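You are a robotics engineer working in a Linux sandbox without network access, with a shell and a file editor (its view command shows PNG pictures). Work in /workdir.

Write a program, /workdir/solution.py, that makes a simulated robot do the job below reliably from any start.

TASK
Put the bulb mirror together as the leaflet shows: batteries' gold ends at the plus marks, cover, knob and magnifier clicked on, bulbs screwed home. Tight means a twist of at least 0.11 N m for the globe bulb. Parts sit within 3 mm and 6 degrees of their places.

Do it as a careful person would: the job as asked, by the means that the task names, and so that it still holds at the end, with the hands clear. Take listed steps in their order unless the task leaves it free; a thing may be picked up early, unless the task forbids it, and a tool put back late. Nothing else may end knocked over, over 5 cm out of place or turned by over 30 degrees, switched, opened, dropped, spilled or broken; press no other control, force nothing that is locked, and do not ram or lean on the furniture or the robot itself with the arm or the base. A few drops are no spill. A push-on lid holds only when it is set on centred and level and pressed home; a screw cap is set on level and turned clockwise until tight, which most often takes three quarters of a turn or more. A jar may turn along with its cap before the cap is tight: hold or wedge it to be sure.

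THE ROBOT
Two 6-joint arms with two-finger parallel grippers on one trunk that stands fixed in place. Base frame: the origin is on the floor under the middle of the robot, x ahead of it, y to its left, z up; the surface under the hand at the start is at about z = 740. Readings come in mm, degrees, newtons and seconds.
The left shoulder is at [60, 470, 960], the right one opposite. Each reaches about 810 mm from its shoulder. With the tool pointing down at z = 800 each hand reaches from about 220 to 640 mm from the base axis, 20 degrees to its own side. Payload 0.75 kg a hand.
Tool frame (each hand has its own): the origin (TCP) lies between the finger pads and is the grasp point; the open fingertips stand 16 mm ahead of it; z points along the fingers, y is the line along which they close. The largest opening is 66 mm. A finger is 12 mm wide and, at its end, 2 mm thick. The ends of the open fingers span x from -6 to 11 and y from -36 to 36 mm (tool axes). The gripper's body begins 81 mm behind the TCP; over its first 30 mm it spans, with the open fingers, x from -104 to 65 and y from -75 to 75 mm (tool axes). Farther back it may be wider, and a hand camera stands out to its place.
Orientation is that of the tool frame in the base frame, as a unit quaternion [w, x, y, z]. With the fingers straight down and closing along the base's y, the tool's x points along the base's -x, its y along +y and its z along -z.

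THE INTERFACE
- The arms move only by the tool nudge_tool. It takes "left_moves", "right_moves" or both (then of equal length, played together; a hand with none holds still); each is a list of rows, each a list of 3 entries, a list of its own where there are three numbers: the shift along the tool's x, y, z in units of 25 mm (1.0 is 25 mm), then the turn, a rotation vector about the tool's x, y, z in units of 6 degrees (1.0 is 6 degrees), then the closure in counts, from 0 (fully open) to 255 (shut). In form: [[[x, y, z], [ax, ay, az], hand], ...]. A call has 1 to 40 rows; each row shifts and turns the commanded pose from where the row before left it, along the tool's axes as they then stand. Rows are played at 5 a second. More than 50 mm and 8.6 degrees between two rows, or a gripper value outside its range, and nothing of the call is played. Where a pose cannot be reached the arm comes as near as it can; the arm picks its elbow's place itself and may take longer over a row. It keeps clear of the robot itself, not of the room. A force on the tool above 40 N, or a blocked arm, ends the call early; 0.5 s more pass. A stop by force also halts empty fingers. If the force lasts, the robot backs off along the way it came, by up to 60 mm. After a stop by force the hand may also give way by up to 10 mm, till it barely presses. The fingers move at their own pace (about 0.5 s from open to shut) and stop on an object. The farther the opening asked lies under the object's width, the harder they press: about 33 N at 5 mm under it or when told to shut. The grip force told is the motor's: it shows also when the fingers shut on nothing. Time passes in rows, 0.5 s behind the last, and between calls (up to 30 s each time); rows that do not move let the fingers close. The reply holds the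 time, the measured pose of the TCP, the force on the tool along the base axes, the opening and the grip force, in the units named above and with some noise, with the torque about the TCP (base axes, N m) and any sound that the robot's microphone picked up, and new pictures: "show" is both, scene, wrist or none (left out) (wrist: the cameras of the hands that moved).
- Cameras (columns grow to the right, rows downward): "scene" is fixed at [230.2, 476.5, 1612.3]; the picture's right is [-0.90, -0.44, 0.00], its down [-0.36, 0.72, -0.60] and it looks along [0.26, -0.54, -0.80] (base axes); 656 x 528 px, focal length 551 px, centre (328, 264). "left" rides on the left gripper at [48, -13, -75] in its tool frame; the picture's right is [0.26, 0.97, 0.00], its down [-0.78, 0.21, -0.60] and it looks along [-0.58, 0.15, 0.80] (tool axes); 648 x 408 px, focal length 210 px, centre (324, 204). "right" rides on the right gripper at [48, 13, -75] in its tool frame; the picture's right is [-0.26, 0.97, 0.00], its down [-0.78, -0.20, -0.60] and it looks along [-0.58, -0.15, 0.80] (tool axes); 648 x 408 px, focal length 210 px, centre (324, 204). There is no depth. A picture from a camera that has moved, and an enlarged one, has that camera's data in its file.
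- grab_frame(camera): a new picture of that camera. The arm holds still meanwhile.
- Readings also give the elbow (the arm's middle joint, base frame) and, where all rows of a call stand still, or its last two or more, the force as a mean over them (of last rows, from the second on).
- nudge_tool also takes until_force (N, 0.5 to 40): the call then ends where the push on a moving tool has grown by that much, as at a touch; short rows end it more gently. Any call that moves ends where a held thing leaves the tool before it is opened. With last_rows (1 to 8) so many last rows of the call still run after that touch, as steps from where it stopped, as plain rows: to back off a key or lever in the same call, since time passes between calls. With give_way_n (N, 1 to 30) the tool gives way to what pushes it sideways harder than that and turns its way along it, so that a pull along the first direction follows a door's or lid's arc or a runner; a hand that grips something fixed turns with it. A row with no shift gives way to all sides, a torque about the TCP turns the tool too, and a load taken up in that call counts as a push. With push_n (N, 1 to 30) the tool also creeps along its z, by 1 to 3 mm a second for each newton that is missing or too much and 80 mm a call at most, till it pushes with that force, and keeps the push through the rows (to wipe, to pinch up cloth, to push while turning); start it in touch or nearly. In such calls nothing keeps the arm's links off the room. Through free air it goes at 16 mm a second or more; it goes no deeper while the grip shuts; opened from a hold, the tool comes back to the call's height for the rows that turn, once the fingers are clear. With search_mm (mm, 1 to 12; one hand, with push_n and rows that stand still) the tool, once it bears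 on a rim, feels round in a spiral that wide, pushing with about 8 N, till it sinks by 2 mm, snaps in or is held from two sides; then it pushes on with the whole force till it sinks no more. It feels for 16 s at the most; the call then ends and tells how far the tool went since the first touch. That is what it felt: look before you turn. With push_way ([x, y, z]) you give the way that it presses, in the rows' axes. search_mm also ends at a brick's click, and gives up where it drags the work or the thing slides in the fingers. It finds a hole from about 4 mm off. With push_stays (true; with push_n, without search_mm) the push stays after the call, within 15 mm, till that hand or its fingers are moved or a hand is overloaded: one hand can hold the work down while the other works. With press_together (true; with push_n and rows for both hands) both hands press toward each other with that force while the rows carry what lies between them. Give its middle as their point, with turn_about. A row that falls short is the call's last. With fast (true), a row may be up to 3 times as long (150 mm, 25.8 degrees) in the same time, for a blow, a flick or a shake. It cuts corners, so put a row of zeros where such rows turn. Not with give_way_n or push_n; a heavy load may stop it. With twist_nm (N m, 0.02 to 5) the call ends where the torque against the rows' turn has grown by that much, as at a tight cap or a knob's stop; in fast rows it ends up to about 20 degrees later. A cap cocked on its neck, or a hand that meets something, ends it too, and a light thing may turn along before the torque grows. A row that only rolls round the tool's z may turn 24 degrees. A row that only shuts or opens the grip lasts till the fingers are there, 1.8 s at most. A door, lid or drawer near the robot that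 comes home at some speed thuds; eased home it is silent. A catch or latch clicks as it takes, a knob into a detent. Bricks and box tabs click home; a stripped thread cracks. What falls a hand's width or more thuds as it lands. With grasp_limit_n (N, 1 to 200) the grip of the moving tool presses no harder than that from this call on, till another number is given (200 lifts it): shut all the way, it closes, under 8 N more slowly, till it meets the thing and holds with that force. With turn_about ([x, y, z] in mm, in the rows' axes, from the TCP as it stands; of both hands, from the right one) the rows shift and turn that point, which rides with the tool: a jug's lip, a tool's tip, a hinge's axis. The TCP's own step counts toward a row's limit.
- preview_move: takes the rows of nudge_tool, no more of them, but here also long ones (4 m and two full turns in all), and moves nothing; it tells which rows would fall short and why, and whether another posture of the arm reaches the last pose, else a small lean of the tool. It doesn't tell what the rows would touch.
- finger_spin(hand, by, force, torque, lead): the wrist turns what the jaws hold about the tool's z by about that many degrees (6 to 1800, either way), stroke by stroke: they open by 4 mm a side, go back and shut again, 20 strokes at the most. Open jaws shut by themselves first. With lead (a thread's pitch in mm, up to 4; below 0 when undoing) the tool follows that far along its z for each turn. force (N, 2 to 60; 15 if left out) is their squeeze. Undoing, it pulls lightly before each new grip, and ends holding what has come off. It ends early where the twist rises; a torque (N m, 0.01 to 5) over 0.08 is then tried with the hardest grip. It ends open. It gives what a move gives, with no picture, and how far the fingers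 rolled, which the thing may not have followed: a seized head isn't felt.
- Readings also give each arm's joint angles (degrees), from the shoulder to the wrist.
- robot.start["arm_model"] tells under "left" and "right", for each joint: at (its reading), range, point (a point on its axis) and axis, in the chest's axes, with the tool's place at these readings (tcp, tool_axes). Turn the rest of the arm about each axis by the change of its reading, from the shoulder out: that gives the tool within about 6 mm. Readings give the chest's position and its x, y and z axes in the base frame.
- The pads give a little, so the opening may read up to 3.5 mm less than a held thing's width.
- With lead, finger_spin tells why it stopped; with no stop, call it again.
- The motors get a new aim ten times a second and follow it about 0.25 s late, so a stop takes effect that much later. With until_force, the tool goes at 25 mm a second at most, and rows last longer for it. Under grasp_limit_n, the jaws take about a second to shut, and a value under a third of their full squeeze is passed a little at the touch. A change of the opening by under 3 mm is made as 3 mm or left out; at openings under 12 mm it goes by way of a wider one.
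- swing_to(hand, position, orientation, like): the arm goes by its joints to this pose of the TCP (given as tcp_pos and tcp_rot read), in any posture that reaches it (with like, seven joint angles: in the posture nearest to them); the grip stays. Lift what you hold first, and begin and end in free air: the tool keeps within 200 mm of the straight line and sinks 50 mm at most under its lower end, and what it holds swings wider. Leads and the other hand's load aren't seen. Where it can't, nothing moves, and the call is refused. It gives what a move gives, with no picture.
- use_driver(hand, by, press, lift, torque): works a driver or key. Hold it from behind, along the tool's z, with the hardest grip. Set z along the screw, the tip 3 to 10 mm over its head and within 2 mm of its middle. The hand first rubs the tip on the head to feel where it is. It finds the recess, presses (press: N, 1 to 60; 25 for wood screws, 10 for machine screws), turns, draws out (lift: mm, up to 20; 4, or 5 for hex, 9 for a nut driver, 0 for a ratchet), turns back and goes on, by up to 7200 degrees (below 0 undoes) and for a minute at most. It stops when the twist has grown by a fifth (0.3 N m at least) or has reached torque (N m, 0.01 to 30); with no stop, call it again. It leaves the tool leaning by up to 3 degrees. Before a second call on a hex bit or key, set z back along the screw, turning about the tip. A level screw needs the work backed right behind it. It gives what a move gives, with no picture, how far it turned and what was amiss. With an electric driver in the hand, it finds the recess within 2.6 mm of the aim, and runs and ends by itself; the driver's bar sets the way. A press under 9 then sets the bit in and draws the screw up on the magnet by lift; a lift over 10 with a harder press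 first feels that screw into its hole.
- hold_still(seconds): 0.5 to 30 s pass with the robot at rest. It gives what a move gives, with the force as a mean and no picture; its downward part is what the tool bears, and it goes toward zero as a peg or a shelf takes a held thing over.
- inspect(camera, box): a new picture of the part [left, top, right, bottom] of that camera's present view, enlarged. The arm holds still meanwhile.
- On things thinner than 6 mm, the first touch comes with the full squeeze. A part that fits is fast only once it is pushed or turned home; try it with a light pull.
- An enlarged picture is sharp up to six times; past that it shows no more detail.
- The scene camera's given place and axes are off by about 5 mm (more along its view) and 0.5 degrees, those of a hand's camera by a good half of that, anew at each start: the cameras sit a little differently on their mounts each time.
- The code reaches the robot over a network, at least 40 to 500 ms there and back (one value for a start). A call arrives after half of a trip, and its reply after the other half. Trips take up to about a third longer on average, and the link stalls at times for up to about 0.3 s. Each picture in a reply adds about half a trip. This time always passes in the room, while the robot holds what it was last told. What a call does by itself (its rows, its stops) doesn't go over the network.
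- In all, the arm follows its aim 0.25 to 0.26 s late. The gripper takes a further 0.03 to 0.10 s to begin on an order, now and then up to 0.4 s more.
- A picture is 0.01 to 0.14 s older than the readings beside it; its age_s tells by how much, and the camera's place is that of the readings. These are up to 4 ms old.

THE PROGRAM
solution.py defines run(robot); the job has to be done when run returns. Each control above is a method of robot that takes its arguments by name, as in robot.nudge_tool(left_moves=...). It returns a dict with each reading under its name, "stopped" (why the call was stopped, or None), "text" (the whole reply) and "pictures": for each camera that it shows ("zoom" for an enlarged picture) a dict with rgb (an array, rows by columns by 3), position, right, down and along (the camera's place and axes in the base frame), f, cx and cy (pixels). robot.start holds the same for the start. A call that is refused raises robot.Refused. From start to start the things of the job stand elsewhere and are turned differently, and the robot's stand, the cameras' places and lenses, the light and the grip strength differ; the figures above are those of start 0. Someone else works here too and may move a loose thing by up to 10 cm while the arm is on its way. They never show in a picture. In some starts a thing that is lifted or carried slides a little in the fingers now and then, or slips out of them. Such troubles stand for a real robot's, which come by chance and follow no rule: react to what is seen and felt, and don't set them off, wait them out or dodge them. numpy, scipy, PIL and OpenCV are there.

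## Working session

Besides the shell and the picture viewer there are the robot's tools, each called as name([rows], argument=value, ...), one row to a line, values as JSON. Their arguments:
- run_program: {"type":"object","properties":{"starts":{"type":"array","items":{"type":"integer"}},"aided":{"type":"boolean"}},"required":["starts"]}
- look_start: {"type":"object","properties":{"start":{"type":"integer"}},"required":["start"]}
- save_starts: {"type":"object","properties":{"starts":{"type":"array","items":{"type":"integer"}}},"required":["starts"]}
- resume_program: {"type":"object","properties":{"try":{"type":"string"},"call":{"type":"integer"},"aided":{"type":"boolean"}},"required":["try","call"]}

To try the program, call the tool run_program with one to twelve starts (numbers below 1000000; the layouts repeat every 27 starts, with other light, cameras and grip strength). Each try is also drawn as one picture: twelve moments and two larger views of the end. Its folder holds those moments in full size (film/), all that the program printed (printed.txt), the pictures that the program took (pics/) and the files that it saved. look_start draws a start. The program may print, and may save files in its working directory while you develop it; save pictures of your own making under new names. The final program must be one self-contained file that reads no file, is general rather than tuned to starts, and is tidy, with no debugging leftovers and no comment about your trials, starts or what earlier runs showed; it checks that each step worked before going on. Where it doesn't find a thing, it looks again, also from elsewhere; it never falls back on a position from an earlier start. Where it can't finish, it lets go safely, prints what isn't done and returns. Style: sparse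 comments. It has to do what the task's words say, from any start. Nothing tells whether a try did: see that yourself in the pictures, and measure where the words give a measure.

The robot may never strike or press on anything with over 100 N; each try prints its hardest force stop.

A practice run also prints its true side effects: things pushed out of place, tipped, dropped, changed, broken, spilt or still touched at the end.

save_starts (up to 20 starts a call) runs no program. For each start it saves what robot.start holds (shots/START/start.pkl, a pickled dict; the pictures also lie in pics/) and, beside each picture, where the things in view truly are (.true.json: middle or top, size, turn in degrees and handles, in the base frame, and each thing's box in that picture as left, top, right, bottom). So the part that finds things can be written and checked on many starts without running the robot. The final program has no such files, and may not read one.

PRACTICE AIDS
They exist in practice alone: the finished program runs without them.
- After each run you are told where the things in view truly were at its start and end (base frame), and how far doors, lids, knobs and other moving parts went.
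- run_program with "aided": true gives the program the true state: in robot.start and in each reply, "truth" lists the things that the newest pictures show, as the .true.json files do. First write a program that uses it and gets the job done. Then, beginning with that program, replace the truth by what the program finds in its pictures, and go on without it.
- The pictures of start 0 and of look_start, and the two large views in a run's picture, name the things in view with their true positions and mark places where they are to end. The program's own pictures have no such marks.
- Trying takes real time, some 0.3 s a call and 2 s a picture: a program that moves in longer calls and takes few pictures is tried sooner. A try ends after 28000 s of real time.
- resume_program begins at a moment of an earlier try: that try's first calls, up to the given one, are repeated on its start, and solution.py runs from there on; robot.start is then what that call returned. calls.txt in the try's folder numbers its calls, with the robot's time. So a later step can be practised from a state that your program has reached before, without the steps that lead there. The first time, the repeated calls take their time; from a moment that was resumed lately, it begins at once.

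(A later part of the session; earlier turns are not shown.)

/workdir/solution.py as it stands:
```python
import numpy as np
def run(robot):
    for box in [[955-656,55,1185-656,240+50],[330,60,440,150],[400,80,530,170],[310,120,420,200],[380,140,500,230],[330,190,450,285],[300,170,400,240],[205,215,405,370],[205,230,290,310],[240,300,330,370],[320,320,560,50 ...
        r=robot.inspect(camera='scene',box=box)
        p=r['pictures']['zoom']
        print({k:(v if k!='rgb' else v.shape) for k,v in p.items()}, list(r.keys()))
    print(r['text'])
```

run_program(starts=[7], aided=true)

```text
start 7: the program ran to its end; ended at 2 s after 12 calls; force stops 0; side effects: none; picture: runs/004_start7/film.png
truly, at the start (base frame, mm): bulb mirror middle [525.0, -100.0, 762.0], turned -112.0 degrees; battery middle [461.0, 357.0, 747.0], turned 150.0 degrees; battery middle [343.0, 162.0, 747.0], turned -145.0 degrees; battery cover middle [420.0, 215.0, 756.0], turned -90.0 degrees; dimmer knob middle [468.0, -328.0, 753.0], turned 30.0 degrees; round magnifier middle [416.0, -470.0, 755.0], turned -30.0 degrees; globe bulb middle [602.0, 282.0, 760.0], turned -180.0 degrees; globe bulb middle [533.0, 209.0, 765.0], turned -172.0 degrees; globe bulb middle [579.0, 134.0, 760.0], turned -107.0 degrees; globe bulb middle [576.0, -370.0, 760.0], turned -80.0 degrees; globe bulb middle [558.0, -410.0, 775.0], turned -88.0 degrees; globe bulb middle [628.0, -456.0, 761.0], turned 65.0 degrees; battery tray middle [515.0, 215.0, 749.0], turned -90.0 degrees
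truly, at the end (base frame, mm): bulb mirror middle [525.0, -100.0, 762.0], turned -112.0 degrees; battery middle [461.0, 357.0, 747.0], turned 150.0 degrees; battery middle [343.0, 162.0, 747.0], turned -145.0 degrees; battery cover middle [420.0, 215.0, 756.0], turned -90.0 degrees; dimmer knob middle [468.0, -328.0, 753.0], turned 30.0 degrees; round magnifier middle [416.0, -470.0, 755.0], turned -30.0 degrees; globe bulb middle [602.0, 282.0, 760.0], turned -180.0 degrees; globe bulb middle [533.0, 209.0, 765.0], turned -172.0 degrees; globe bulb middle [579.0, 134.0, 760.0], turned -107.0 degrees; globe bulb middle [576.0, -370.0, 760.0], turned -80.0 degrees; globe bulb middle [558.0, -410.0, 775.0], turned -88.0 degrees; globe bulb middle [628.0, -456.0, 761.0], turned 65.0 degrees; battery tray middle [515.0, 215.0, 749.0], turned -90.0 degrees
', 'truth', 'pictures']
{'position': array([  12.1, -739.1, 1388.3]), 'right': array([ 0.7398, -0.6729,  0.    ]), 'down': array([-0.3924, -0.4315, -0.8123]), 'along': array([ 0.5466,  0.6009, -0.5832]), 'f': 3306.3, 'cx': -10.9, 'cy': 408.9, 'age_s': 0.041, 'rgb': (528, 656, 3)} ['stopped', 'text', '5.47 times; it has an f, cx and cy of its own', 'truth', 'pictures']
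{'position': array([  12.1, -739.1, 1388.3]), 'right': array([ 0.7398, -0.6729,  0.    ]), 'down': array([-0.3924, -0.4315, -0.8123]), 'along': array([ 0.5466,  0.6009, -0.5832]), 'f': 3967.6, 'cx': 183.7, 'cy': 651.0, 'age_s': 0.035, 'rgb': (528, 656, 3)} ['stopped', 'text', '6.56 times; it has an f, cx and cy of its own', 'truth', 'pictures']
{'position': array([  12.1, -739.1, 1388.3]), 'right': array([ 0.7398, -0.6729,  0.    ]), 'down': array([-0.3924, -0.4315, -0.8123]), 'along': array([ 0.5466,  0.6009, -0.5832]), 'f': 1983.8, 'cx': 403.4, 'cy': 170.5, 'age_s': 0.029, 'rgb': (528, 656, 3)} ['stopped', 'text', '3.28 times; it has an f, cx and cy of its own', 'truth', 'pictures']
{'position': array([  12.1, -739.1, 1388.3]), 'right': array([ 0.7398, -0.6729,  0.    ]), 'down': array([-0.3924, -0.4315, -0.8123]), 'along': array([ 0.5466,  0.6009, -0.5832]), 'f': 3991.8, 'cx': 859.3, 'cy': 224.4, 'age_s': 0.022, 'rgb': (528, 656, 3)} ['stopped', 'text', '6.60 times; it has an f, cx and cy of its own', 'truth', 'pictures']
{'position': array([  12.1, -739.1, 1388.3]), 'right': array([ 0.7398, -0.6729,  0.    ]), 'down': array([-0.3924, -0.4315, -0.8123]), 'along': array([ 0.5466,  0.6009, -0.5832]), 'f': 4408.5, 'cx': 641.4, 'cy': -253.5, 'age_s': 0.016, 'rgb': (528, 656, 3)} ['stopped', 'text', '7.29 times; it has an f, cx and cy of its own', 'truth', 'pictures']
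{'position': array([  12.1, -739.1, 1388.3]), 'right': array([ 0.7398, -0.6729,  0.    ]), 'down': array([-0.3924, -0.4315, -0.8123]), 'along': array([ 0.5466,  0.6009, -0.5832]), 'f': 1653.2, 'cx': 21.9, 'cy': -135.1, 'age_s': 0.043, 'rgb': (528, 656, 3)} ['stopped', 'text', '2.73 times; it has an f, cx and cy of its own', 'truth', 'pictures']
{'position': array([  12.1, -739.1, 1388.3]), 'right': array([ 0.7398, -0.6729,  0.    ]), 'down': array([-0.3924, -0.4315, -0.8123]), 'along': array([ 0.5466,  0.6009, -0.5832]), 'f': 2333.9, 'cx': 841.2, 'cy': 414.5, 'age_s': 0.037, 'rgb': (528, 656, 3)} ['stopped', 'text', '3.86 times; it has an f, cx and cy of its own', 'truth', 'pictures']
3.86 times; it has an f, cx and cy of its own
```

```bash
cd /workdir; mkdir -p tools; cat > tools/mont.py <<'EOF'
#!/usr/bin/env python3
import sys
from PIL import Image, ImageDraw
import os
out=sys.argv[1]; cols=int(sys.argv[2]); scale=float(sys.argv[3]); fs=sys.argv[4:]
ims=[Image.open(f).convert('RGB') for f in fs]
ims=[im.resize((int(im.width*scale),int(im.height*scale)),Image.LANCZOS) if scale!=1 else im for im in ims]
w=max(i.width for i in ims); h=max(i.height for i in ims)
rows=(len(ims)+cols-1)//cols
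M=Image.new('RGB',(w*cols,h*rows))
for j,(im,f) in enumerate(zip(ims,fs)):
    ImageDraw.Draw(im).text((3,3),os.path.basename(f)[:-4],fill=(255,255,0))
    M.paste(im,((j%cols)*w,(j//cols)*h))
M.save(out)
EOF
chmod +x tools/mont.py; tools/mont.py /tmp/a.png 3 1 runs/004_start7/pics/00[2-7]_zoom.png;  tools/mont.py /tmp/b.png 3 1 runs/004_start7/pics/001_zoom.png runs/004_start7/pics/00[89]_zoom.png runs/004_start7/pics/01*_zoom.png
```

```text
(no output)
```

View /tmp/a.png

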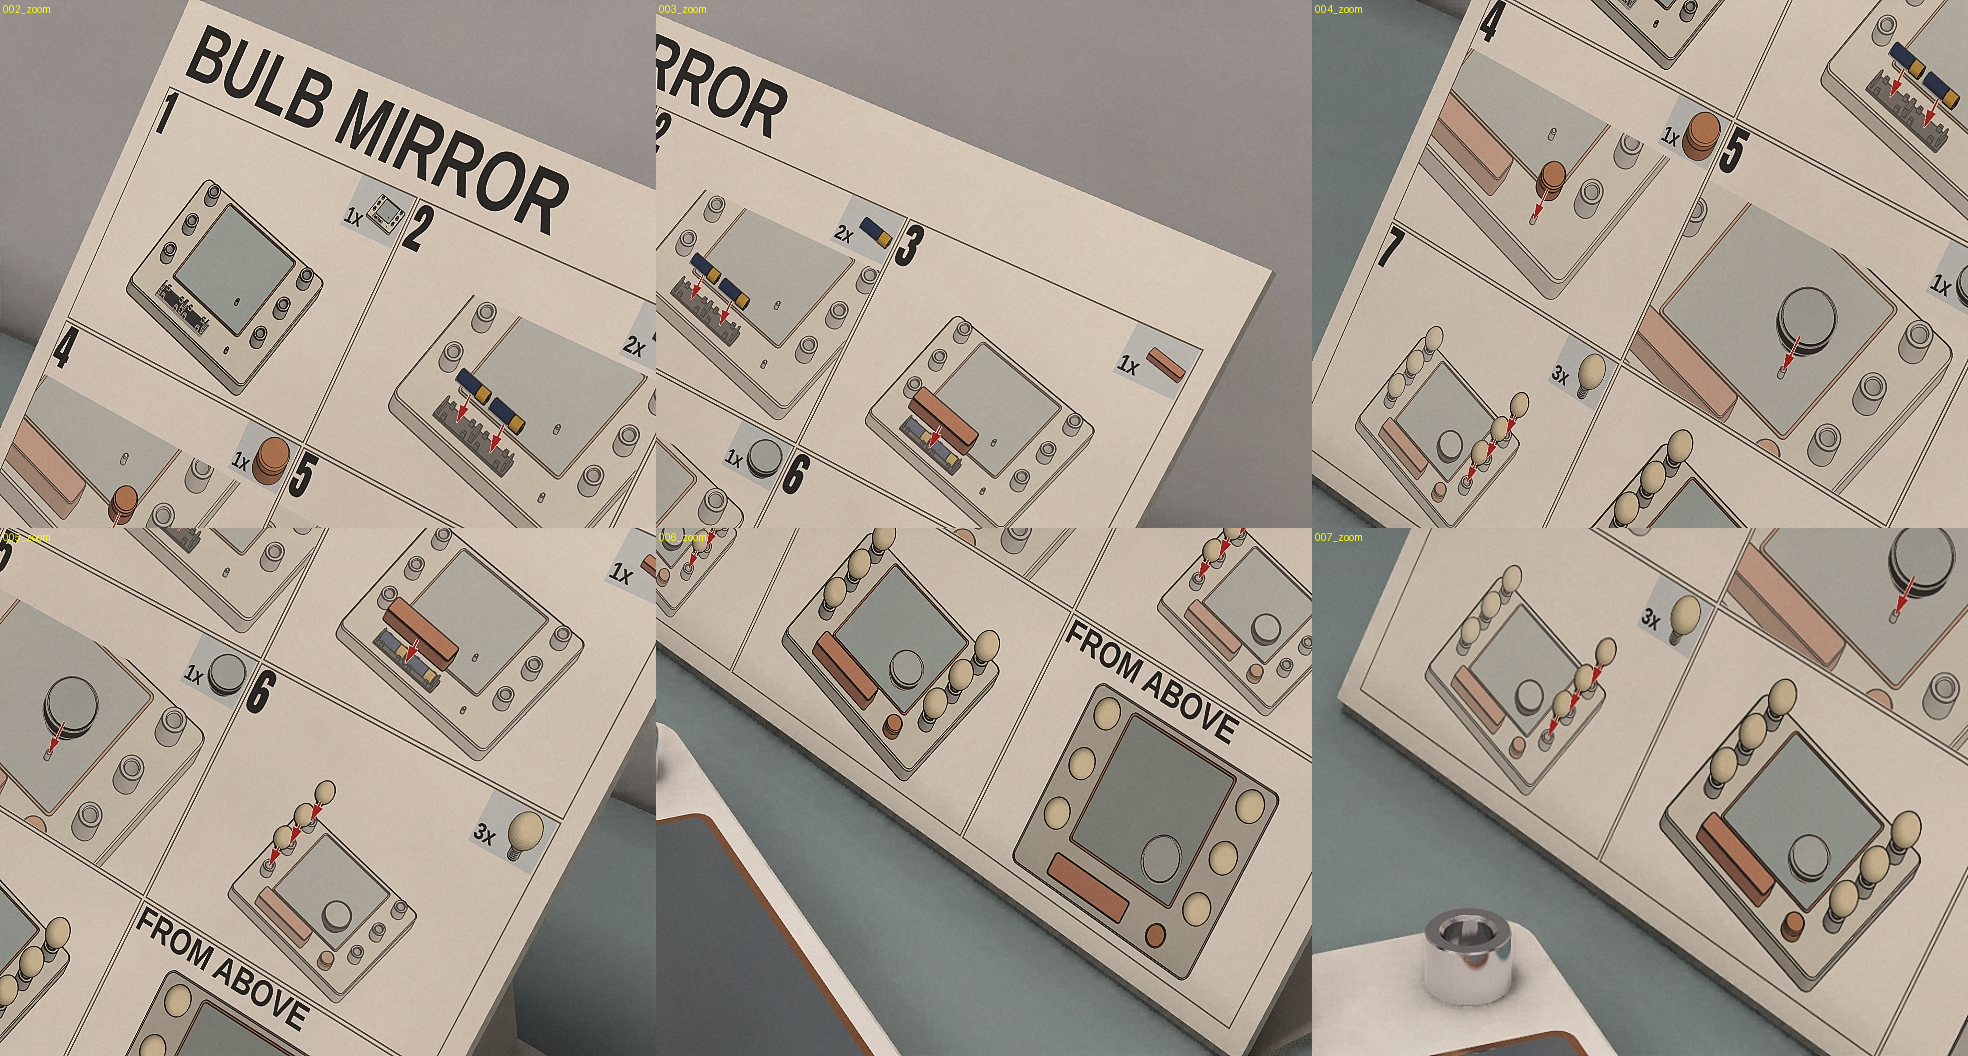

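View /tmp/b.png

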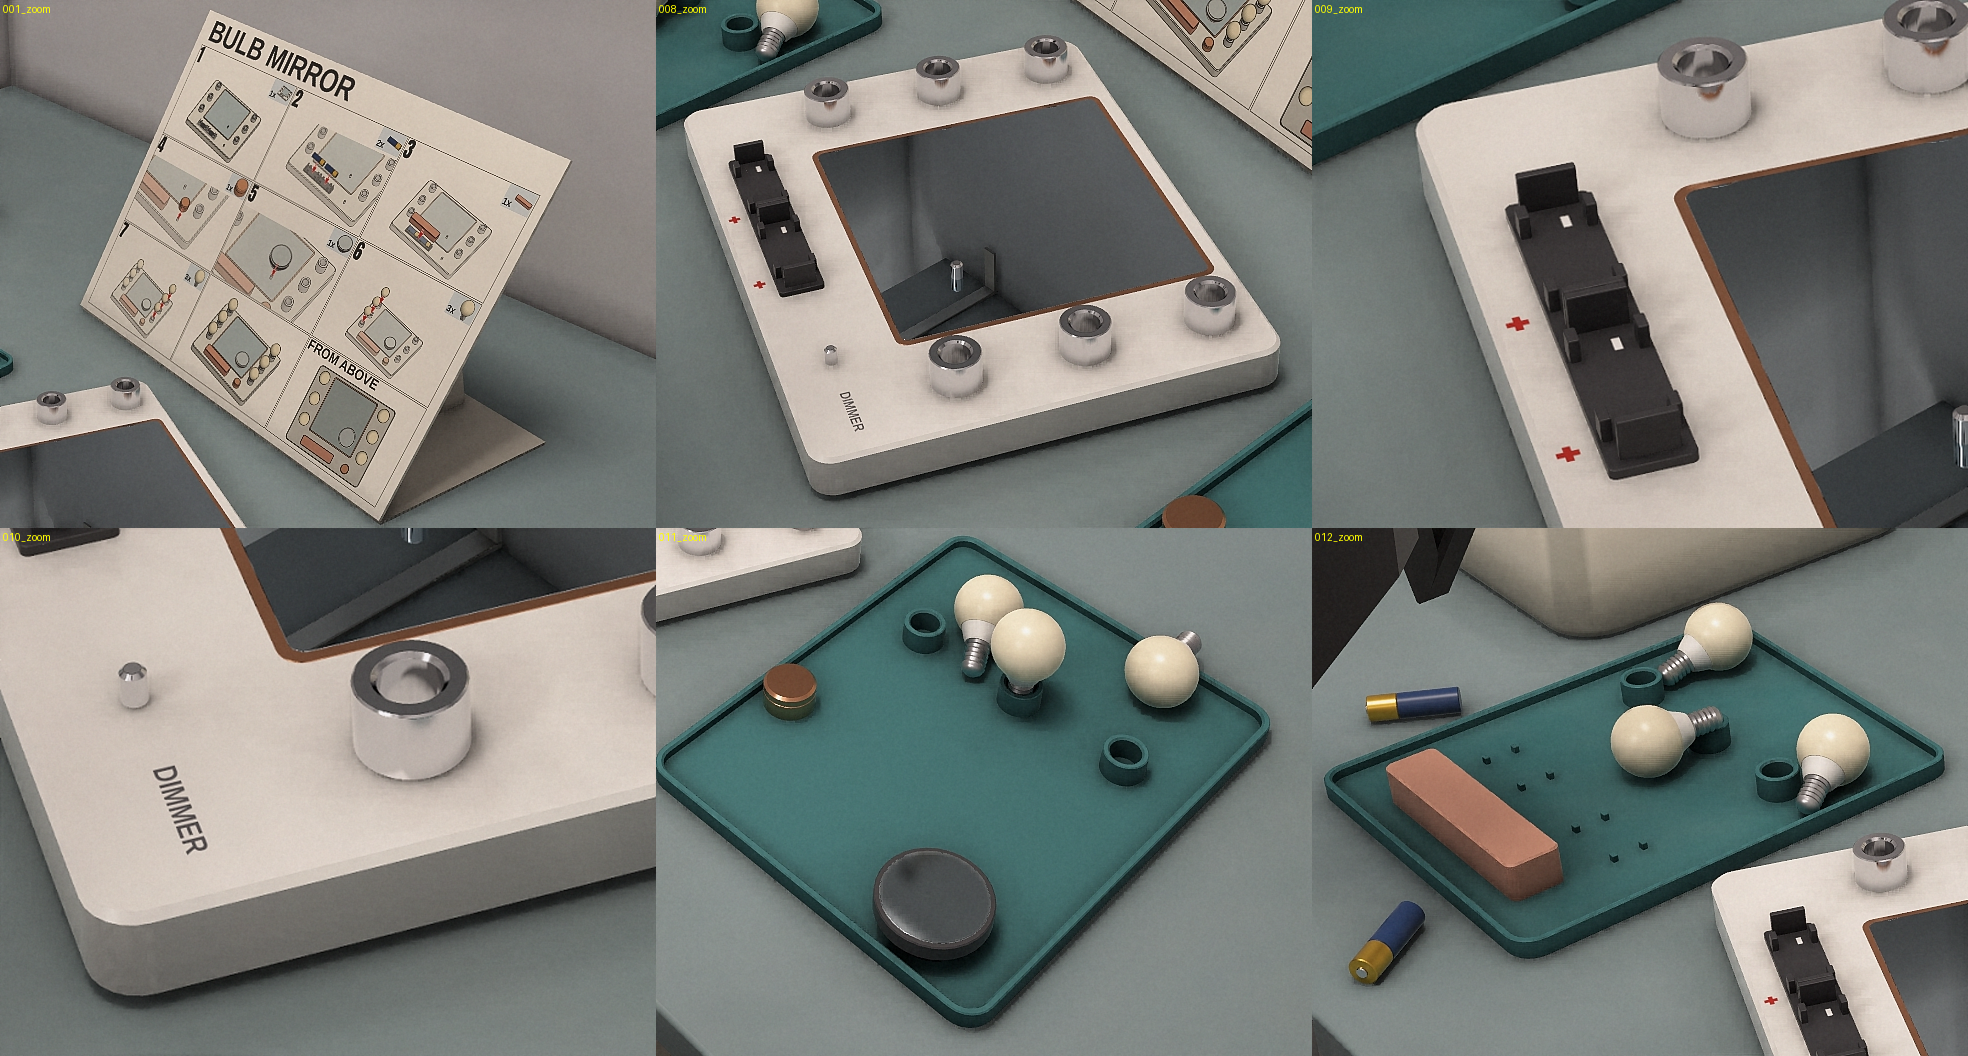

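look_start(start=7)

```text
time_s: 0.0
left_tcp_pos: [382.0, 169.5, 990.0]
left_tcp_rot: [-0.005, 0.0, 1.0, 0.004]
left_wrist_force: [-0.3, 0.7, -0.1]
left_wrist_torque: [0.04, 0.03, -0.03]
left_width: 66.1
left_finger_force: 0.0
left_joint angles: [43.0, 17.2, 0.0, 80.3, 0.1, 83.3, 42.9]
left_elbow: [167.1, 370.9, 1229.1]
right_tcp_pos: [273.9, -95.1, 1082.7]
right_tcp_rot: [-0.003, 0.0, 1.0, -0.005]
right_wrist_force: [0.2, -0.1, -0.2]
right_wrist_torque: [0.01, 0.01, 0.0]
right_width: 66.1
right_finger_force: 0.1
right_joint angles: [60.3, 15.6, 0.0, 64.9, 0.0, 100.2, 60.2]
right_elbow: [127.9, -350.1, 1232.9]
chest position: [0.2, 0.1, 960.2]
chest axes: [[1.0, 0.0, 0.0], [0.0, 1.0, 0.0], [0.0, 0.0, 1.0]]
pictures: runs/005_start7/pics/000_scene.png, runs/005_start7/pics/000_right.png, runs/005_start7/pics/000_left.png
```

View /workdir/runs/004_start7/film.png

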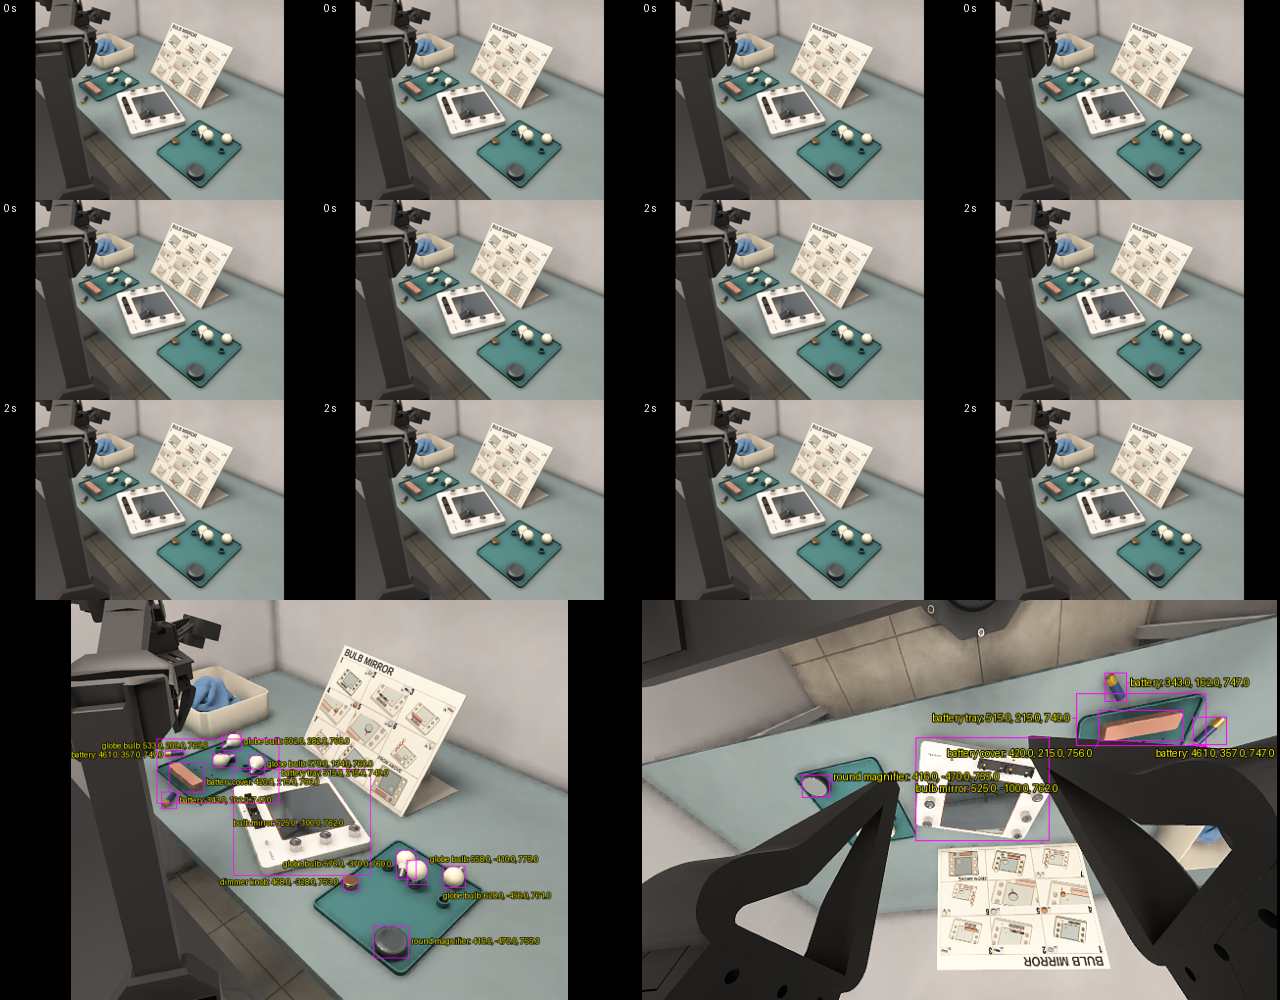

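```bash
cd /workdir; cat > /tmp/g.py <<'EOF'
import json,numpy as np
def cam(f):
    c=json.load(open(f)); return c
def back(c,u,v,z):
    d=np.array(c['along'])+np.array(c['right'])*(u-c['cx'])/c['f']+np.array(c['down'])*(v-c['cy'])/c['f']
    p=np.array(c['position']); return p+d*(z-p[2])/d[2]
c=cam('runs/004_start7/pics/008_zoom.json')
a=np.radians(-112); R=np.array([[np.cos(a),-np.sin(a)],[np.sin(a),np.cos(a)]])
def loc(u,v,z): return np.round(R.T@(back(c,u-656,v,z)[:2]-[525,-100]),1)
for n,(u,v) in dict(s1=(826,89),s2=(937,67),s3=(1045,46),s4=(955,351),s5=(1085,321),s6=(1210,292)).items(): print(n,loc(u,v,784))
for n,(u,v) in dict(c1=(812,153),c2=(1098,95),c3=(1217,271),c4=(900,346),p1=(734,219),p2=(759,285),k=(831,362),m=(957,288),h1=(728,165),h2=(780,297),h3=(825,288)).items(): print(n,loc(u,v,766))
c=cam('shots/15/pics/000_scene.json')
for u,v in [(395,1584-1056-5),(440,1400-1056)]: print(back(c,u,v,740))
c=cam('shots/10/pics/000_scene.json')
for u,v in [(955-656,525),(1218-656,35),(1060-656,340),(822-656,302),(960-656,185)]: print(back(c,u,v,740))
c=cam('shots/13/pics/000_scene.json')
for u,v in [(980-656,1054-528),(1160-656,582-528),(828-656,823-528),(915-656,675-528)]: print(back(c,u,v,740))
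c=cam('shots/0/pics/000_scene.json')
for u,v in [(330,526),(530,95),(163,303),(278,168)]: print(back(c,u,v,740))
EOF
python3 /tmp/g.py; grep -h -o '"name": "[a-z ]*"' shots/*/pics/*.true.json | sort | uniq -c; grep -h -o '{"name": "leaf[^}]*}' shots/*/pics/*.true.json | head
```

```text
s1 [-122.2  -38.7]
s2 [-122.4   25.7]
s3 [-122.2   90.4]
s4 [113.  -39.4]
s5 [113.8  24.8]
s6 [114.4  89. ]
c1 [-90.3 -56.3]
c2 [-89.7 110.5]
c3 [ 80.4 108.7]
c4 [ 80.4 -57.1]
p1 [ -46.4 -109.3]
p2 [  11.5 -109.7]
k [ 80.2 -91.1]
m [ 48. -18.]
h1 [ -95.1 -101.6]
h2 [  24.4 -102.2]
h3 [ 25.2 -79.5]
[274.62659413 389.96823631 740.        ]
[292.19435278  74.60697464 740.        ]
[339.11077323 477.5676433  740.        ]
[ 343.85760255 -883.42257716  740.        ]
[329.87430833  55.35796372 740.        ]
[825.85771364 248.35861391 740.        ]
[ 710.25840391 -152.92144893  740.        ]
[396.46796847 321.52786986 740.        ]
[ 328.36182494 -886.55323874  740.        ]
[783.11603122  50.50372271 740.        ]
[ 788.42603282 -358.00086667  740.        ]
[304.55408386 319.72448651 740.        ]
[ 294.44827217 -817.1904414   740.        ]
[754.97683547 113.28016411 740.        ]
[ 740.16376962 -298.37472805  740.        ]
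     81 "name": "battery cover"
     81 "name": "battery tray"
    162 "name": "battery"
     81 "name": "bulb mirror"
     45 "name": "bulb tray"
     81 "name": "dimmer knob"
    486 "name": "globe bulb"
      3 "name": "mirror leaflet"
     81 "name": "round magnifier"
```

```bash
cd /workdir; mkdir -p src; cat > src/x_core.py <<'EOF'
import math, time, pickle
import numpy as np, cv2
from scipy.spatial.transform import Rotation
np.set_printoptions(precision=1, suppress=True, linewidth=200)
LOG = open('log.txt', 'w')
def log(*a):
    print(*a, file=LOG); LOG.flush()
def q2R(q): return Rotation.from_quat([q[1], q[2], q[3], q[0]]).as_matrix()
def R2q(R):
    q = Rotation.from_matrix(R).as_quat(); return [q[3], q[0], q[1], q[2]]
def rv(v): return Rotation.from_rotvec(np.radians(np.asarray(v, float))).as_matrix()
def Rv(R): return np.degrees(Rotation.from_matrix(R).as_rotvec())
DOWN = np.diag([-1., 1, -1])
def down(yaw): return rv([0, 0, yaw]) @ DOWN
class X:
    def __init__(s, robot):
        s.r = robot; s.last = dict(robot.start); s.grip = dict(left=0, right=0); s.n = 0
        s.cmd = {h: s.pose(h) for h in ('left', 'right')}
        s.rec = []
    def call(s, name, **k):
        r = getattr(s.r, name)(**k); s.n += 1
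        s.last.update(r)
        s.rec.append((s.n, name, k, {a: b for a, b in r.items() if a != 'pictures'}))
        if r.get('stopped'): log('   stopped:', r['stopped'])
        return r
    def pose(s, h): return np.array(s.last[h + '_tcp_pos'], float), q2R(s.last[h + '_tcp_rot'])
    def rows(s, h, p, R, step=30, turn=8, grip=None, frm=None):
        p0, R0 = frm or s.cmd[h]
        w = Rv(R0.T @ R); n = max(1, int(math.ceil(max(np.linalg.norm(p - p0) / step, np.linalg.norm(w) / turn))))
        out = []
        for i in range(n):
            Ri = R0 @ rv(w * i / n)
            out.append([list(Ri.T @ (p - p0) / n / 25), list(w / n / 6), s.grip[h] if grip is None else grip])
        return out
    def go(s, h, p, R=None, step=30, turn=8, grip=None, settle=0, **k):
        p = np.asarray(p, float); R = s.cmd[h][1] if R is None else R
        if grip is not None: s.grip[h] = grip
        rows = s.rows(h, p, R, step, turn) + [[[0, 0, 0], [0, 0, 0], s.grip[h]]] * settle
        r = s.call('nudge_tool', **{h + '_moves': rows}, **k)
        s.cmd[h] = (p, R)
        q, Q = s.pose(h)
        log(s.n, h, 'cmd', p, 'got', q, 'err', q - p, 'rot', Rv(Q @ R.T), 'F', s.last[h + '_wrist_force'], 'w', s.last[h + '_width'], 'g', s.last[h + '_finger_force'])
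        return r
    def truth(s, name): return [t for t in s.last['truth'] if name in t['name']]
    def save(s): pickle.dump(s.rec, open('rec.pkl', 'wb'))
EOF
cat > src/exp.py <<'EOF'
def run(robot):
    x = X(robot)
    h = 'right'
    r = x.go(h, [420, -150, 900], down(0), show='wrist'); log(r['text'])
    for i in range(3): x.go(h, [420, -150, 900])
    for i in range(1, 8): x.go(h, [420+i, -150, 900])
    for i in range(1, 8): x.go(h, [427-i, -150, 900])
    for i in range(1, 8): x.go(h, [420, -150+i, 900])
    for i in range(1, 8): x.go(h, [420, -143-i, 900])
    for i in range(1, 10): x.go(h, [420, -150, 900+i])
    for i in range(1, 10): x.go(h, [420, -150, 909-i])
    x.go(h, [435, -70, 840], down(90), show='wrist')
    x.call('inspect', camera=h, box=[244, 100, 404, 200])
    x.go(h, [435, -70, 840], down(90), grip=255, settle=4, show='wrist')
    x.call('inspect', camera=h, box=[244, 130, 404, 230])
    x.go(h, [435, -185, 830], down(90), grip=0, show='both')
    x.go(h, [485, -218, 830], down(0), show='both')
    r = robot.preview_move(right_moves=x.rows(h, np.array([615, 20, 830.]), down(0))); log(r['text'])
    x.go(h, [485, -218, 797], show='both')
    x.call('inspect', camera=h, box=[244, 100, 404, 200])
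    x.save()
EOF
cat src/x_core.py src/exp.py > solution.py
```

```text
(no output)
```

run_program(starts=[0], aided=true)

```text
start 0: the program ran to its end; ended at 65 s after 59 calls; force stops 0; side effects: none; picture: runs/006_start0/film.png
truly, at the start (base frame, mm): bulb mirror middle [525.0, -100.0, 762.0], turned -90.0 degrees; battery middle [347.0, 133.0, 747.0], turned -170.0 degrees; battery middle [491.0, 73.0, 747.0], turned 1.0 degrees; battery cover middle [437.0, 219.0, 756.0], turned 106.0 degrees; dimmer knob middle [386.0, -294.0, 748.0], turned -58.0 degrees; round magnifier middle [506.0, -521.0, 755.0], turned 7.0 degrees; globe bulb middle [526.0, 309.0, 762.0], turned 63.0 degrees; globe bulb middle [595.0, 297.0, 760.0], turned 105.0 degrees; globe bulb middle [587.0, 152.0, 775.0], turned -85.0 degrees; globe bulb middle [543.0, -378.0, 760.0], turned -85.0 degrees; globe bulb middle [521.0, -449.0, 760.0], turned -173.0 degrees; globe bulb middle [580.0, -515.0, 775.0], turned -85.0 degrees; battery tray middle [536.0, 213.0, 749.0], turned -85.0 degrees
truly, at the end (base frame, mm): bulb mirror middle [525.0, -100.0, 762.0], turned -90.0 degrees; battery middle [347.0, 133.0, 747.0], turned -170.0 degrees; battery middle [491.0, 73.0, 747.0], turned 1.0 degrees; battery cover middle [437.0, 219.0, 756.0], turned 106.0 degrees; dimmer knob middle [386.0, -294.0, 748.0], turned -58.0 degrees; round magnifier middle [506.0, -521.0, 755.0], turned 7.0 degrees; globe bulb middle [526.0, 309.0, 762.0], turned 63.0 degrees; globe bulb middle [595.0, 297.0, 760.0], turned 105.0 degrees; globe bulb middle [587.0, 152.0, 775.0], turned -85.0 degrees; globe bulb middle [543.0, -378.0, 760.0], turned -85.0 degrees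; globe bulb middle [521.0, -449.0, 760.0], turned -173.0 degrees; globe bulb middle [580.0, -515.0, 775.0], turned -85.0 degrees; bulb tray middle [530.0, -454.0, 749.0], turned -85.0 degrees; mirror leaflet middle [846.0, -89.0, 873.0], turned -91.0 degrees; battery tray middle [536.0, 213.0, 749.0], turned -85.0 degrees
```

```bash
cd /workdir; ls runs/006_start0 runs/006_start0/pics | grep -v json | tr '\n' ' '; cut -c1-150 runs/006_start0/log.txt | sed 's/right cmd//; s/ w 66.*//; s/got \[[^]]*\]//' ; tools/mont.py /tmp/a.png 3 1 $(ls runs/006_start0/pics/*.png | grep -v 000_ | grep -v _left | grep -v scene)
```

```text
runs/006_start0: calls.txt film film.png log.txt pics printed.txt rec.pkl solution.py  runs/006_start0/pics: 000_left.png 000_right.png 000_scene.png 001_right.png 059_right.png 061_zoom.png 062_right.png 063_zoom.png 064_right.png 064_scene.png 065_right.png 065_scene.png 067_right.png 067_scene.png 068_zoom.png 1  [ 420. -150.  900.]  err [-1.5  2.8  2.5] rot [ 0.7 -0.3 -0.1] F [-0.3, 0.7, 1.7]
time_s: 1.9
left_tcp_pos: [314.1, 164.5, 1056.9]
left_tcp_rot: [-0.003, 0.0, 1.0, 0.004]
left_wrist_force: [0.2, 0.2, 0.2]
left_wrist_torque: [0.0, 0.06, -0.03]
left_width: 66.1
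left_finger_force: 0.1
left_joint angles: [50.3, 7.8, 0.0, 80.8, -0.1, 92.1, 50.2]
left_elbow: [124.1, 392.9, 1249.1]
right_tcp_pos: [418.5, -147.2, 902.5]
right_tcp_rot: [0.003, 0.001, 1.0, 0.006]
right_wrist_force: [-0.3, 0.7, 1.7]
right_wrist_torque: [-0.09, 0.06, -0.03]
right_width: 66.1
right_finger_force: 0.0
right_joint angles: [41.9, 28.3, 0.0, 79.9, 0.3, 71.1, 41.9]
right_elbow: [205.1, -340.0, 1196.0]
right joints allow a turn about the tool's z of: [130.0, -210.0]
chest position: [-0.0, -0.2, 959.9]
chest axes: [[1.0, 0.0, 0.0], [0.0, 1.0, 0.0], [0.0, 0.0, 1.0]]
2  [ 420. -150.  900.]  err [-1.2  2.3  0. ] rot [ 0.6 -0.3 -0.1] F [-2.4, -0.9, 0.8]
3  [ 420. -150.  900.]  err [-1.2  2.3 -0.1] rot [ 0.6 -0.3 -0.1] F [-1.5, -1.1, 0.9]
4  [ 420. -150.  900.]  err [-1.2  2.3 -0.3] rot [ 0.6 -0.2 -0.1] F [-1.3, -0.9, 1.0]
5  [ 421. -150.  900.]  err [-1.7  1.5 -0.3] rot [ 0.6 -0.2 -0.2] F [-2.2, -2.7, -0.8]
6  [ 422. -150.  900.]  err [-2.5  1.   0.3] rot [ 0.5 -0.1 -0.2] F [-3.4, -3.2, -1.4]
7  [ 423. -150.  900.]  err [-2.   1.3  0.9] rot [ 0.5 -0.2 -0.2] F [-4.4, -3.1, -0.4]
8  [ 424. -150.  900.]  err [-1.5  1.4  1.6] rot [ 0.5 -0.2 -0.2] F [-4.1, -3.5, -1.1]
9  [ 425. -150.  900.]  err [-1.7  1.6  2.3] rot [ 0.5 -0.2 -0.2] F [-4.3, -3.1, -0.9]
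10  [ 426. -150.  900.]  err [-1.8  1.   2.9] rot [ 0.5 -0.2 -0.2] F [-4.2, -2.9, -0.4]
11  [ 427. -150.  900.]  err [-1.1  0.3  3.4] rot [ 0.5 -0.1 -0.2] F [-4.1, -4.0, -1.0]
12  [ 426. -150.  900.]  err [0.1 0.2 3.4] rot [ 0.5 -0.2 -0.2] F [-1.5, -1.2, 0.2]
13  [ 425. -150.  900.]  err [1.1 0.2 3.3] rot [ 0.5 -0.1 -0.2] F [-1.2, -1.2, 1.4]
14  [ 424. -150.  900.]  err [1.5 0.8 3.2] rot [ 0.5 -0.1 -0.1] F [0.8, 0.7, 0.8]
15  [ 423. -150.  900.]  err [0.8 0.7 2. ] rot [ 0.2  0.1 -0.1] F [2.7, 1.1, 0.4]
16  [ 422. -150.  900.]  err [1.  0.1 0.6] rot [ 0.1  0.2 -0.1] F [2.4, 1.5, 1.4]
17  [ 421. -150.  900.]  err [ 1.2 -0.5 -0.8] rot [ 0.   0.3 -0.1] F [2.8, 1.5, 0.8]
18  [ 420. -150.  900.]  err [ 1.1 -0.9 -2.6] rot [-0.1  0.5 -0.1] F [3.4, 2.2, 0.1]
19  [ 420. -149.  900.]  err [ 0.6 -1.4 -3.1] rot [-0.1  0.5 -0.1] F [2.8, 1.9, 0.0]
20  [ 420. -148.  900.]  err [-0.9 -1.  -3.2] rot [-0.1  0.5 -0.1] F [-0.9, -1.1, -0.2]
21  [ 420. -147.  900.]  err [-1.6 -1.1 -3. ] rot [-0.1  0.5 -0.1] F [-2.2, -2.7, -0.7]
22  [ 420. -146.  900.]  err [-0.6 -1.1 -1.5] rot [ 0.1  0.2 -0.1] F [-3.4, -2.9, -0.6]
23  [ 420. -145.  900.]  err [-0.8 -0.4  0. ] rot [ 0.2  0.1 -0.1] F [-3.9, -2.0, -0.5]
24  [ 420. -144.  900.]  err [-0.4 -0.4  1.3] rot [ 0.2 -0.1 -0.1] F [-4.5, -3.1, -0.6]
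25  [ 420. -143.  900.]  err [-1.  -0.5  1.7] rot [ 0.2 -0.1 -0.1] F [-3.9, -3.0, -0.3]
26  [ 420. -144.  900.]  err [-0.9  0.6  1.8] rot [ 0.2 -0.1 -0.1] F [-2.9, -2.5, -0.8]
27  [ 420. -145.  900.]  err [-0.9  1.7  1.8] rot [ 0.2 -0.1 -0.1] F [-0.3, 0.5, 0.4]
28  [ 420. -146.  900.]  err [-0.9  2.6  1.6] rot [ 0.2 -0.1 -0.1] F [1.8, 1.5, 1.2]
29  [ 420. -147.  900.]  err [-0.2  1.6  0.8] rot [ 0.2  0.1 -0.1] F [1.9, 1.8, 0.9]
30  [ 420. -148.  900.]  err [-0.3  2.4  0.6] rot [ 0.2  0.1 -0.2] F [0.8, 1.4, 1.3]
31  [ 420. -149.  900.]  err [-1.   1.6 -1.5] rot [-0.1  0.3 -0.2] F [2.7, 2.7, 0.9]
32  [ 420. -150.  900.]  err [ 0.   1.6 -1.7] rot [-0.1  0.3 -0.2] F [3.1, 3.1, 0.5]
33  [ 420. -150.  901.]  err [-0.8  1.2 -3.5] rot [-0.2  0.3 -0.2] F [2.8, 3.0, 0.4]
34  [ 420. -150.  902.]  err [-0.8  1.1 -4.6] rot [-0.2  0.5 -0.2] F [0.7, 1.4, -1.0]
35  [ 420. -150.  903.]  err [-0.7  0.9 -5.5] rot [-0.2  0.5 -0.2] F [1.7, 1.3, -0.8]
36  [ 420. -150.  904.]  err [-0.7  0.1 -6.4] rot [-0.2  0.5 -0.2] F [-0.2, 1.0, -0.5]
37  [ 420. -150.  905.]  err [-0.7  0.1 -7.3] rot [-0.2  0.5 -0.2] F [0.6, -0.1, -1.4]
38  [ 420. -150.  906.]  err [-1.1 -0.4 -8.1] rot [-0.3  0.6 -0.2] F [0.2, -0.1, -2.0]
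39  [ 420. -150.  907.]  err [-1.7 -0.9 -8.7] rot [-0.5  0.8 -0.2] F [-1.4, -1.0, -1.8]
40  [ 420. -150.  908.]  err [-1.8 -1.1 -9.4] rot [-0.5  0.8 -0.2] F [0.1, 0.1, -1.9]
41  [ 420. -150.  909.]  err [ -2.2  -1.3 -10.3] rot [-0.6  1.  -0.2] F [-0.8, 0.2, -1.8]
42  [ 420. -150.  908.]  err [-2.1 -1.2 -8.9] rot [-0.6  0.9 -0.2] F [-0.8, -0.7, -1.5]
43  [ 420. -150.  907.]  err [-1.9 -1.1 -7.7] rot [-0.6  0.9 -0.2] F [-0.4, -0.5, 0.0]
44  [ 420. -150.  906.]  err [-1.7 -1.  -6.5] rot [-0.5  0.9 -0.2] F [-0.8, -0.2, -0.8]
45  [ 420. -150.  905.]  err [-1.6 -0.9 -5.3] rot [-0.5  0.8 -0.2] F [0.4, -0.4, 0.5]
46  [ 420. -150.  904.]  err [-0.9 -0.2 -4.2] rot [-0.2  0.6 -0.2] F [1.1, 1.1, -0.4]
47  [ 420. -150.  903.]  err [-0.6  0.2 -3.2] rot [-0.2  0.5 -0.2] F [1.5, 1.9, 1.6]
48  [ 420. -150.  902.]  err [ 0.   0.5 -2.1] rot [-0.1  0.3 -0.2] F [2.9, 1.9, 1.5]
49  [ 420. -150.  901.]  err [-0.1  0.5 -1.3] rot [-0.1  0.3 -0.2] F [1.7, 2.2, 0.5]
50  [ 420. -150.  900.]  err [-0.3  0.9 -0.4] rot [-0.1  0.3 -0.1] F [1.1, 0.8, 1.4]
51  [435. -70. 840.]  err [ 1.6 -2.1  4.8] rot [ 0.2 -0.  -0.5] F [-5.1, -5.4, 0.0]
53  [435. -70. 840.]  err [ 1.6 -1.7  4.5] rot [ 0.2 -0.  -0.1] F [-1.2, -3.2, 0.6] w 0.0 g 24.1
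55  [ 435. -185.  830.]  err [ -1.9   1.1 -11.3] rot [-0.6  1.1  0. ] F [4.2, 2.9, -1.2]
56  [ 485. -218.  830.]  err [-1.4  2.4  2.4] rot [0.5 0.  0.5] F [-3.2, -3.2, 0.6]
right hand would fall short: row 5, 6, 7, 8, 9, 10 (row 5: joint 2 at its end (1 is at the shoulder); short by 17.0 mm and 0.0 degrees; no clear postu
57  [ 485. -218.  797.]  err [1.9 3.7 6.6] rot [ 0.7 -0.3  0.1] F [1.1, 0.3, 1.4]
```

View /tmp/a.png

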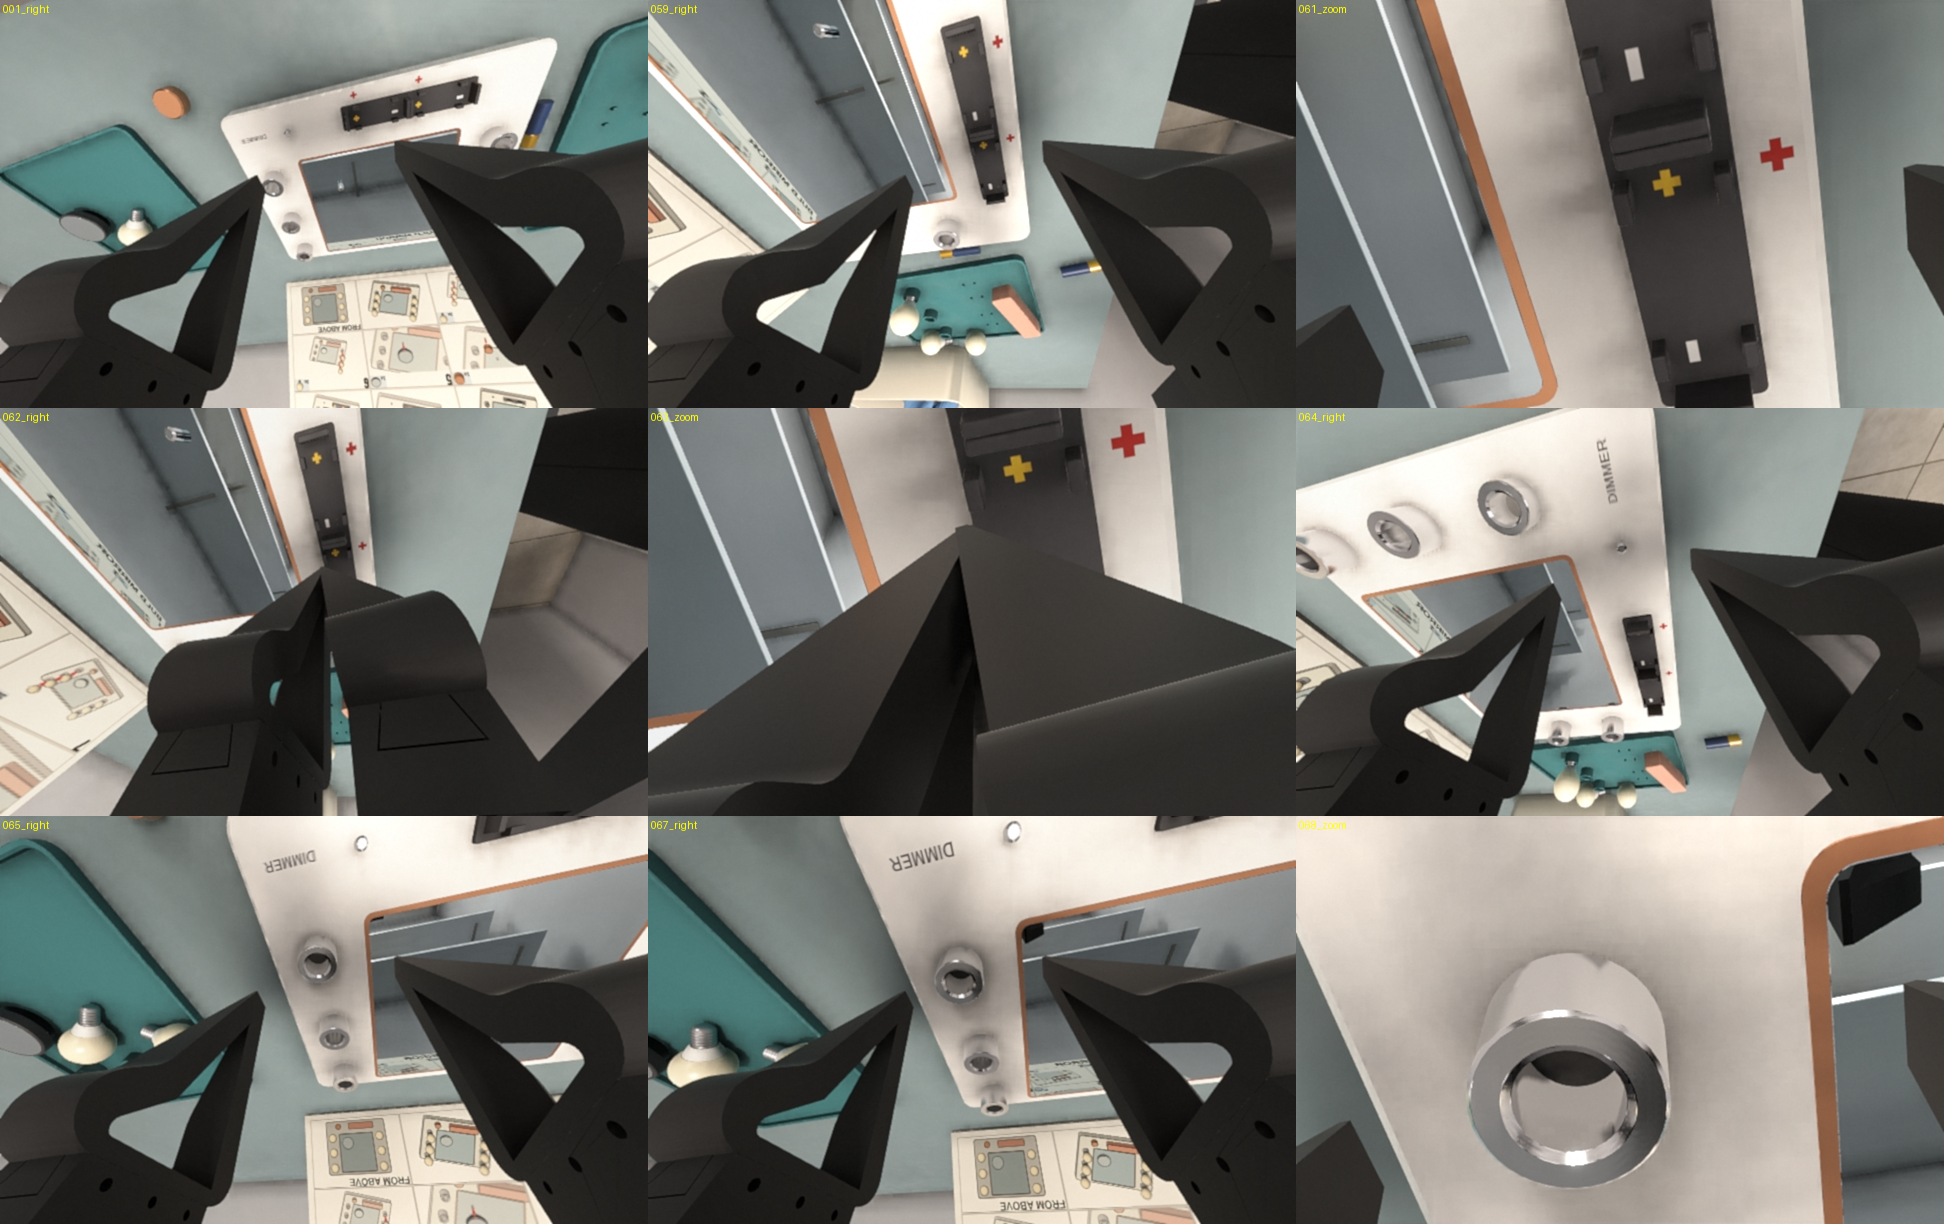

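```bash
cd /workdir; cat > src/exp.py <<'EOF'
def run(robot):
    x = X(robot)
    h = 'right'
    x.go(h, [485, -218, 860], down(0))
    x.go(h, [485, -220, 782], show='wrist')
    x.go(h, [485, -220, 782], grip=255, settle=5, show='both')
    log(x.truth('bulb mirror'))
    for i in range(1, 5):
        x.go(h, [485 - 20 * i, -220, 782], step=5); 
        x.call('grab_frame', camera='scene'); log(x.truth('bulb mirror'), x.last['right_wrist_torque'])
    for i in range(1, 4):
        x.go(h, [405, -220, 782], down(-12*i), turn=2); 
        x.call('grab_frame', camera='scene'); log(x.truth('bulb mirror'), x.last['right_wrist_torque'])
    x.go(h, [405, -220, 782], grip=0, settle=4)
    x.go(h, [405, -220, 900], show='both')
    x.save()
EOF
cat src/x_core.py src/exp.py > solution.py
```

```text
(no output)
```

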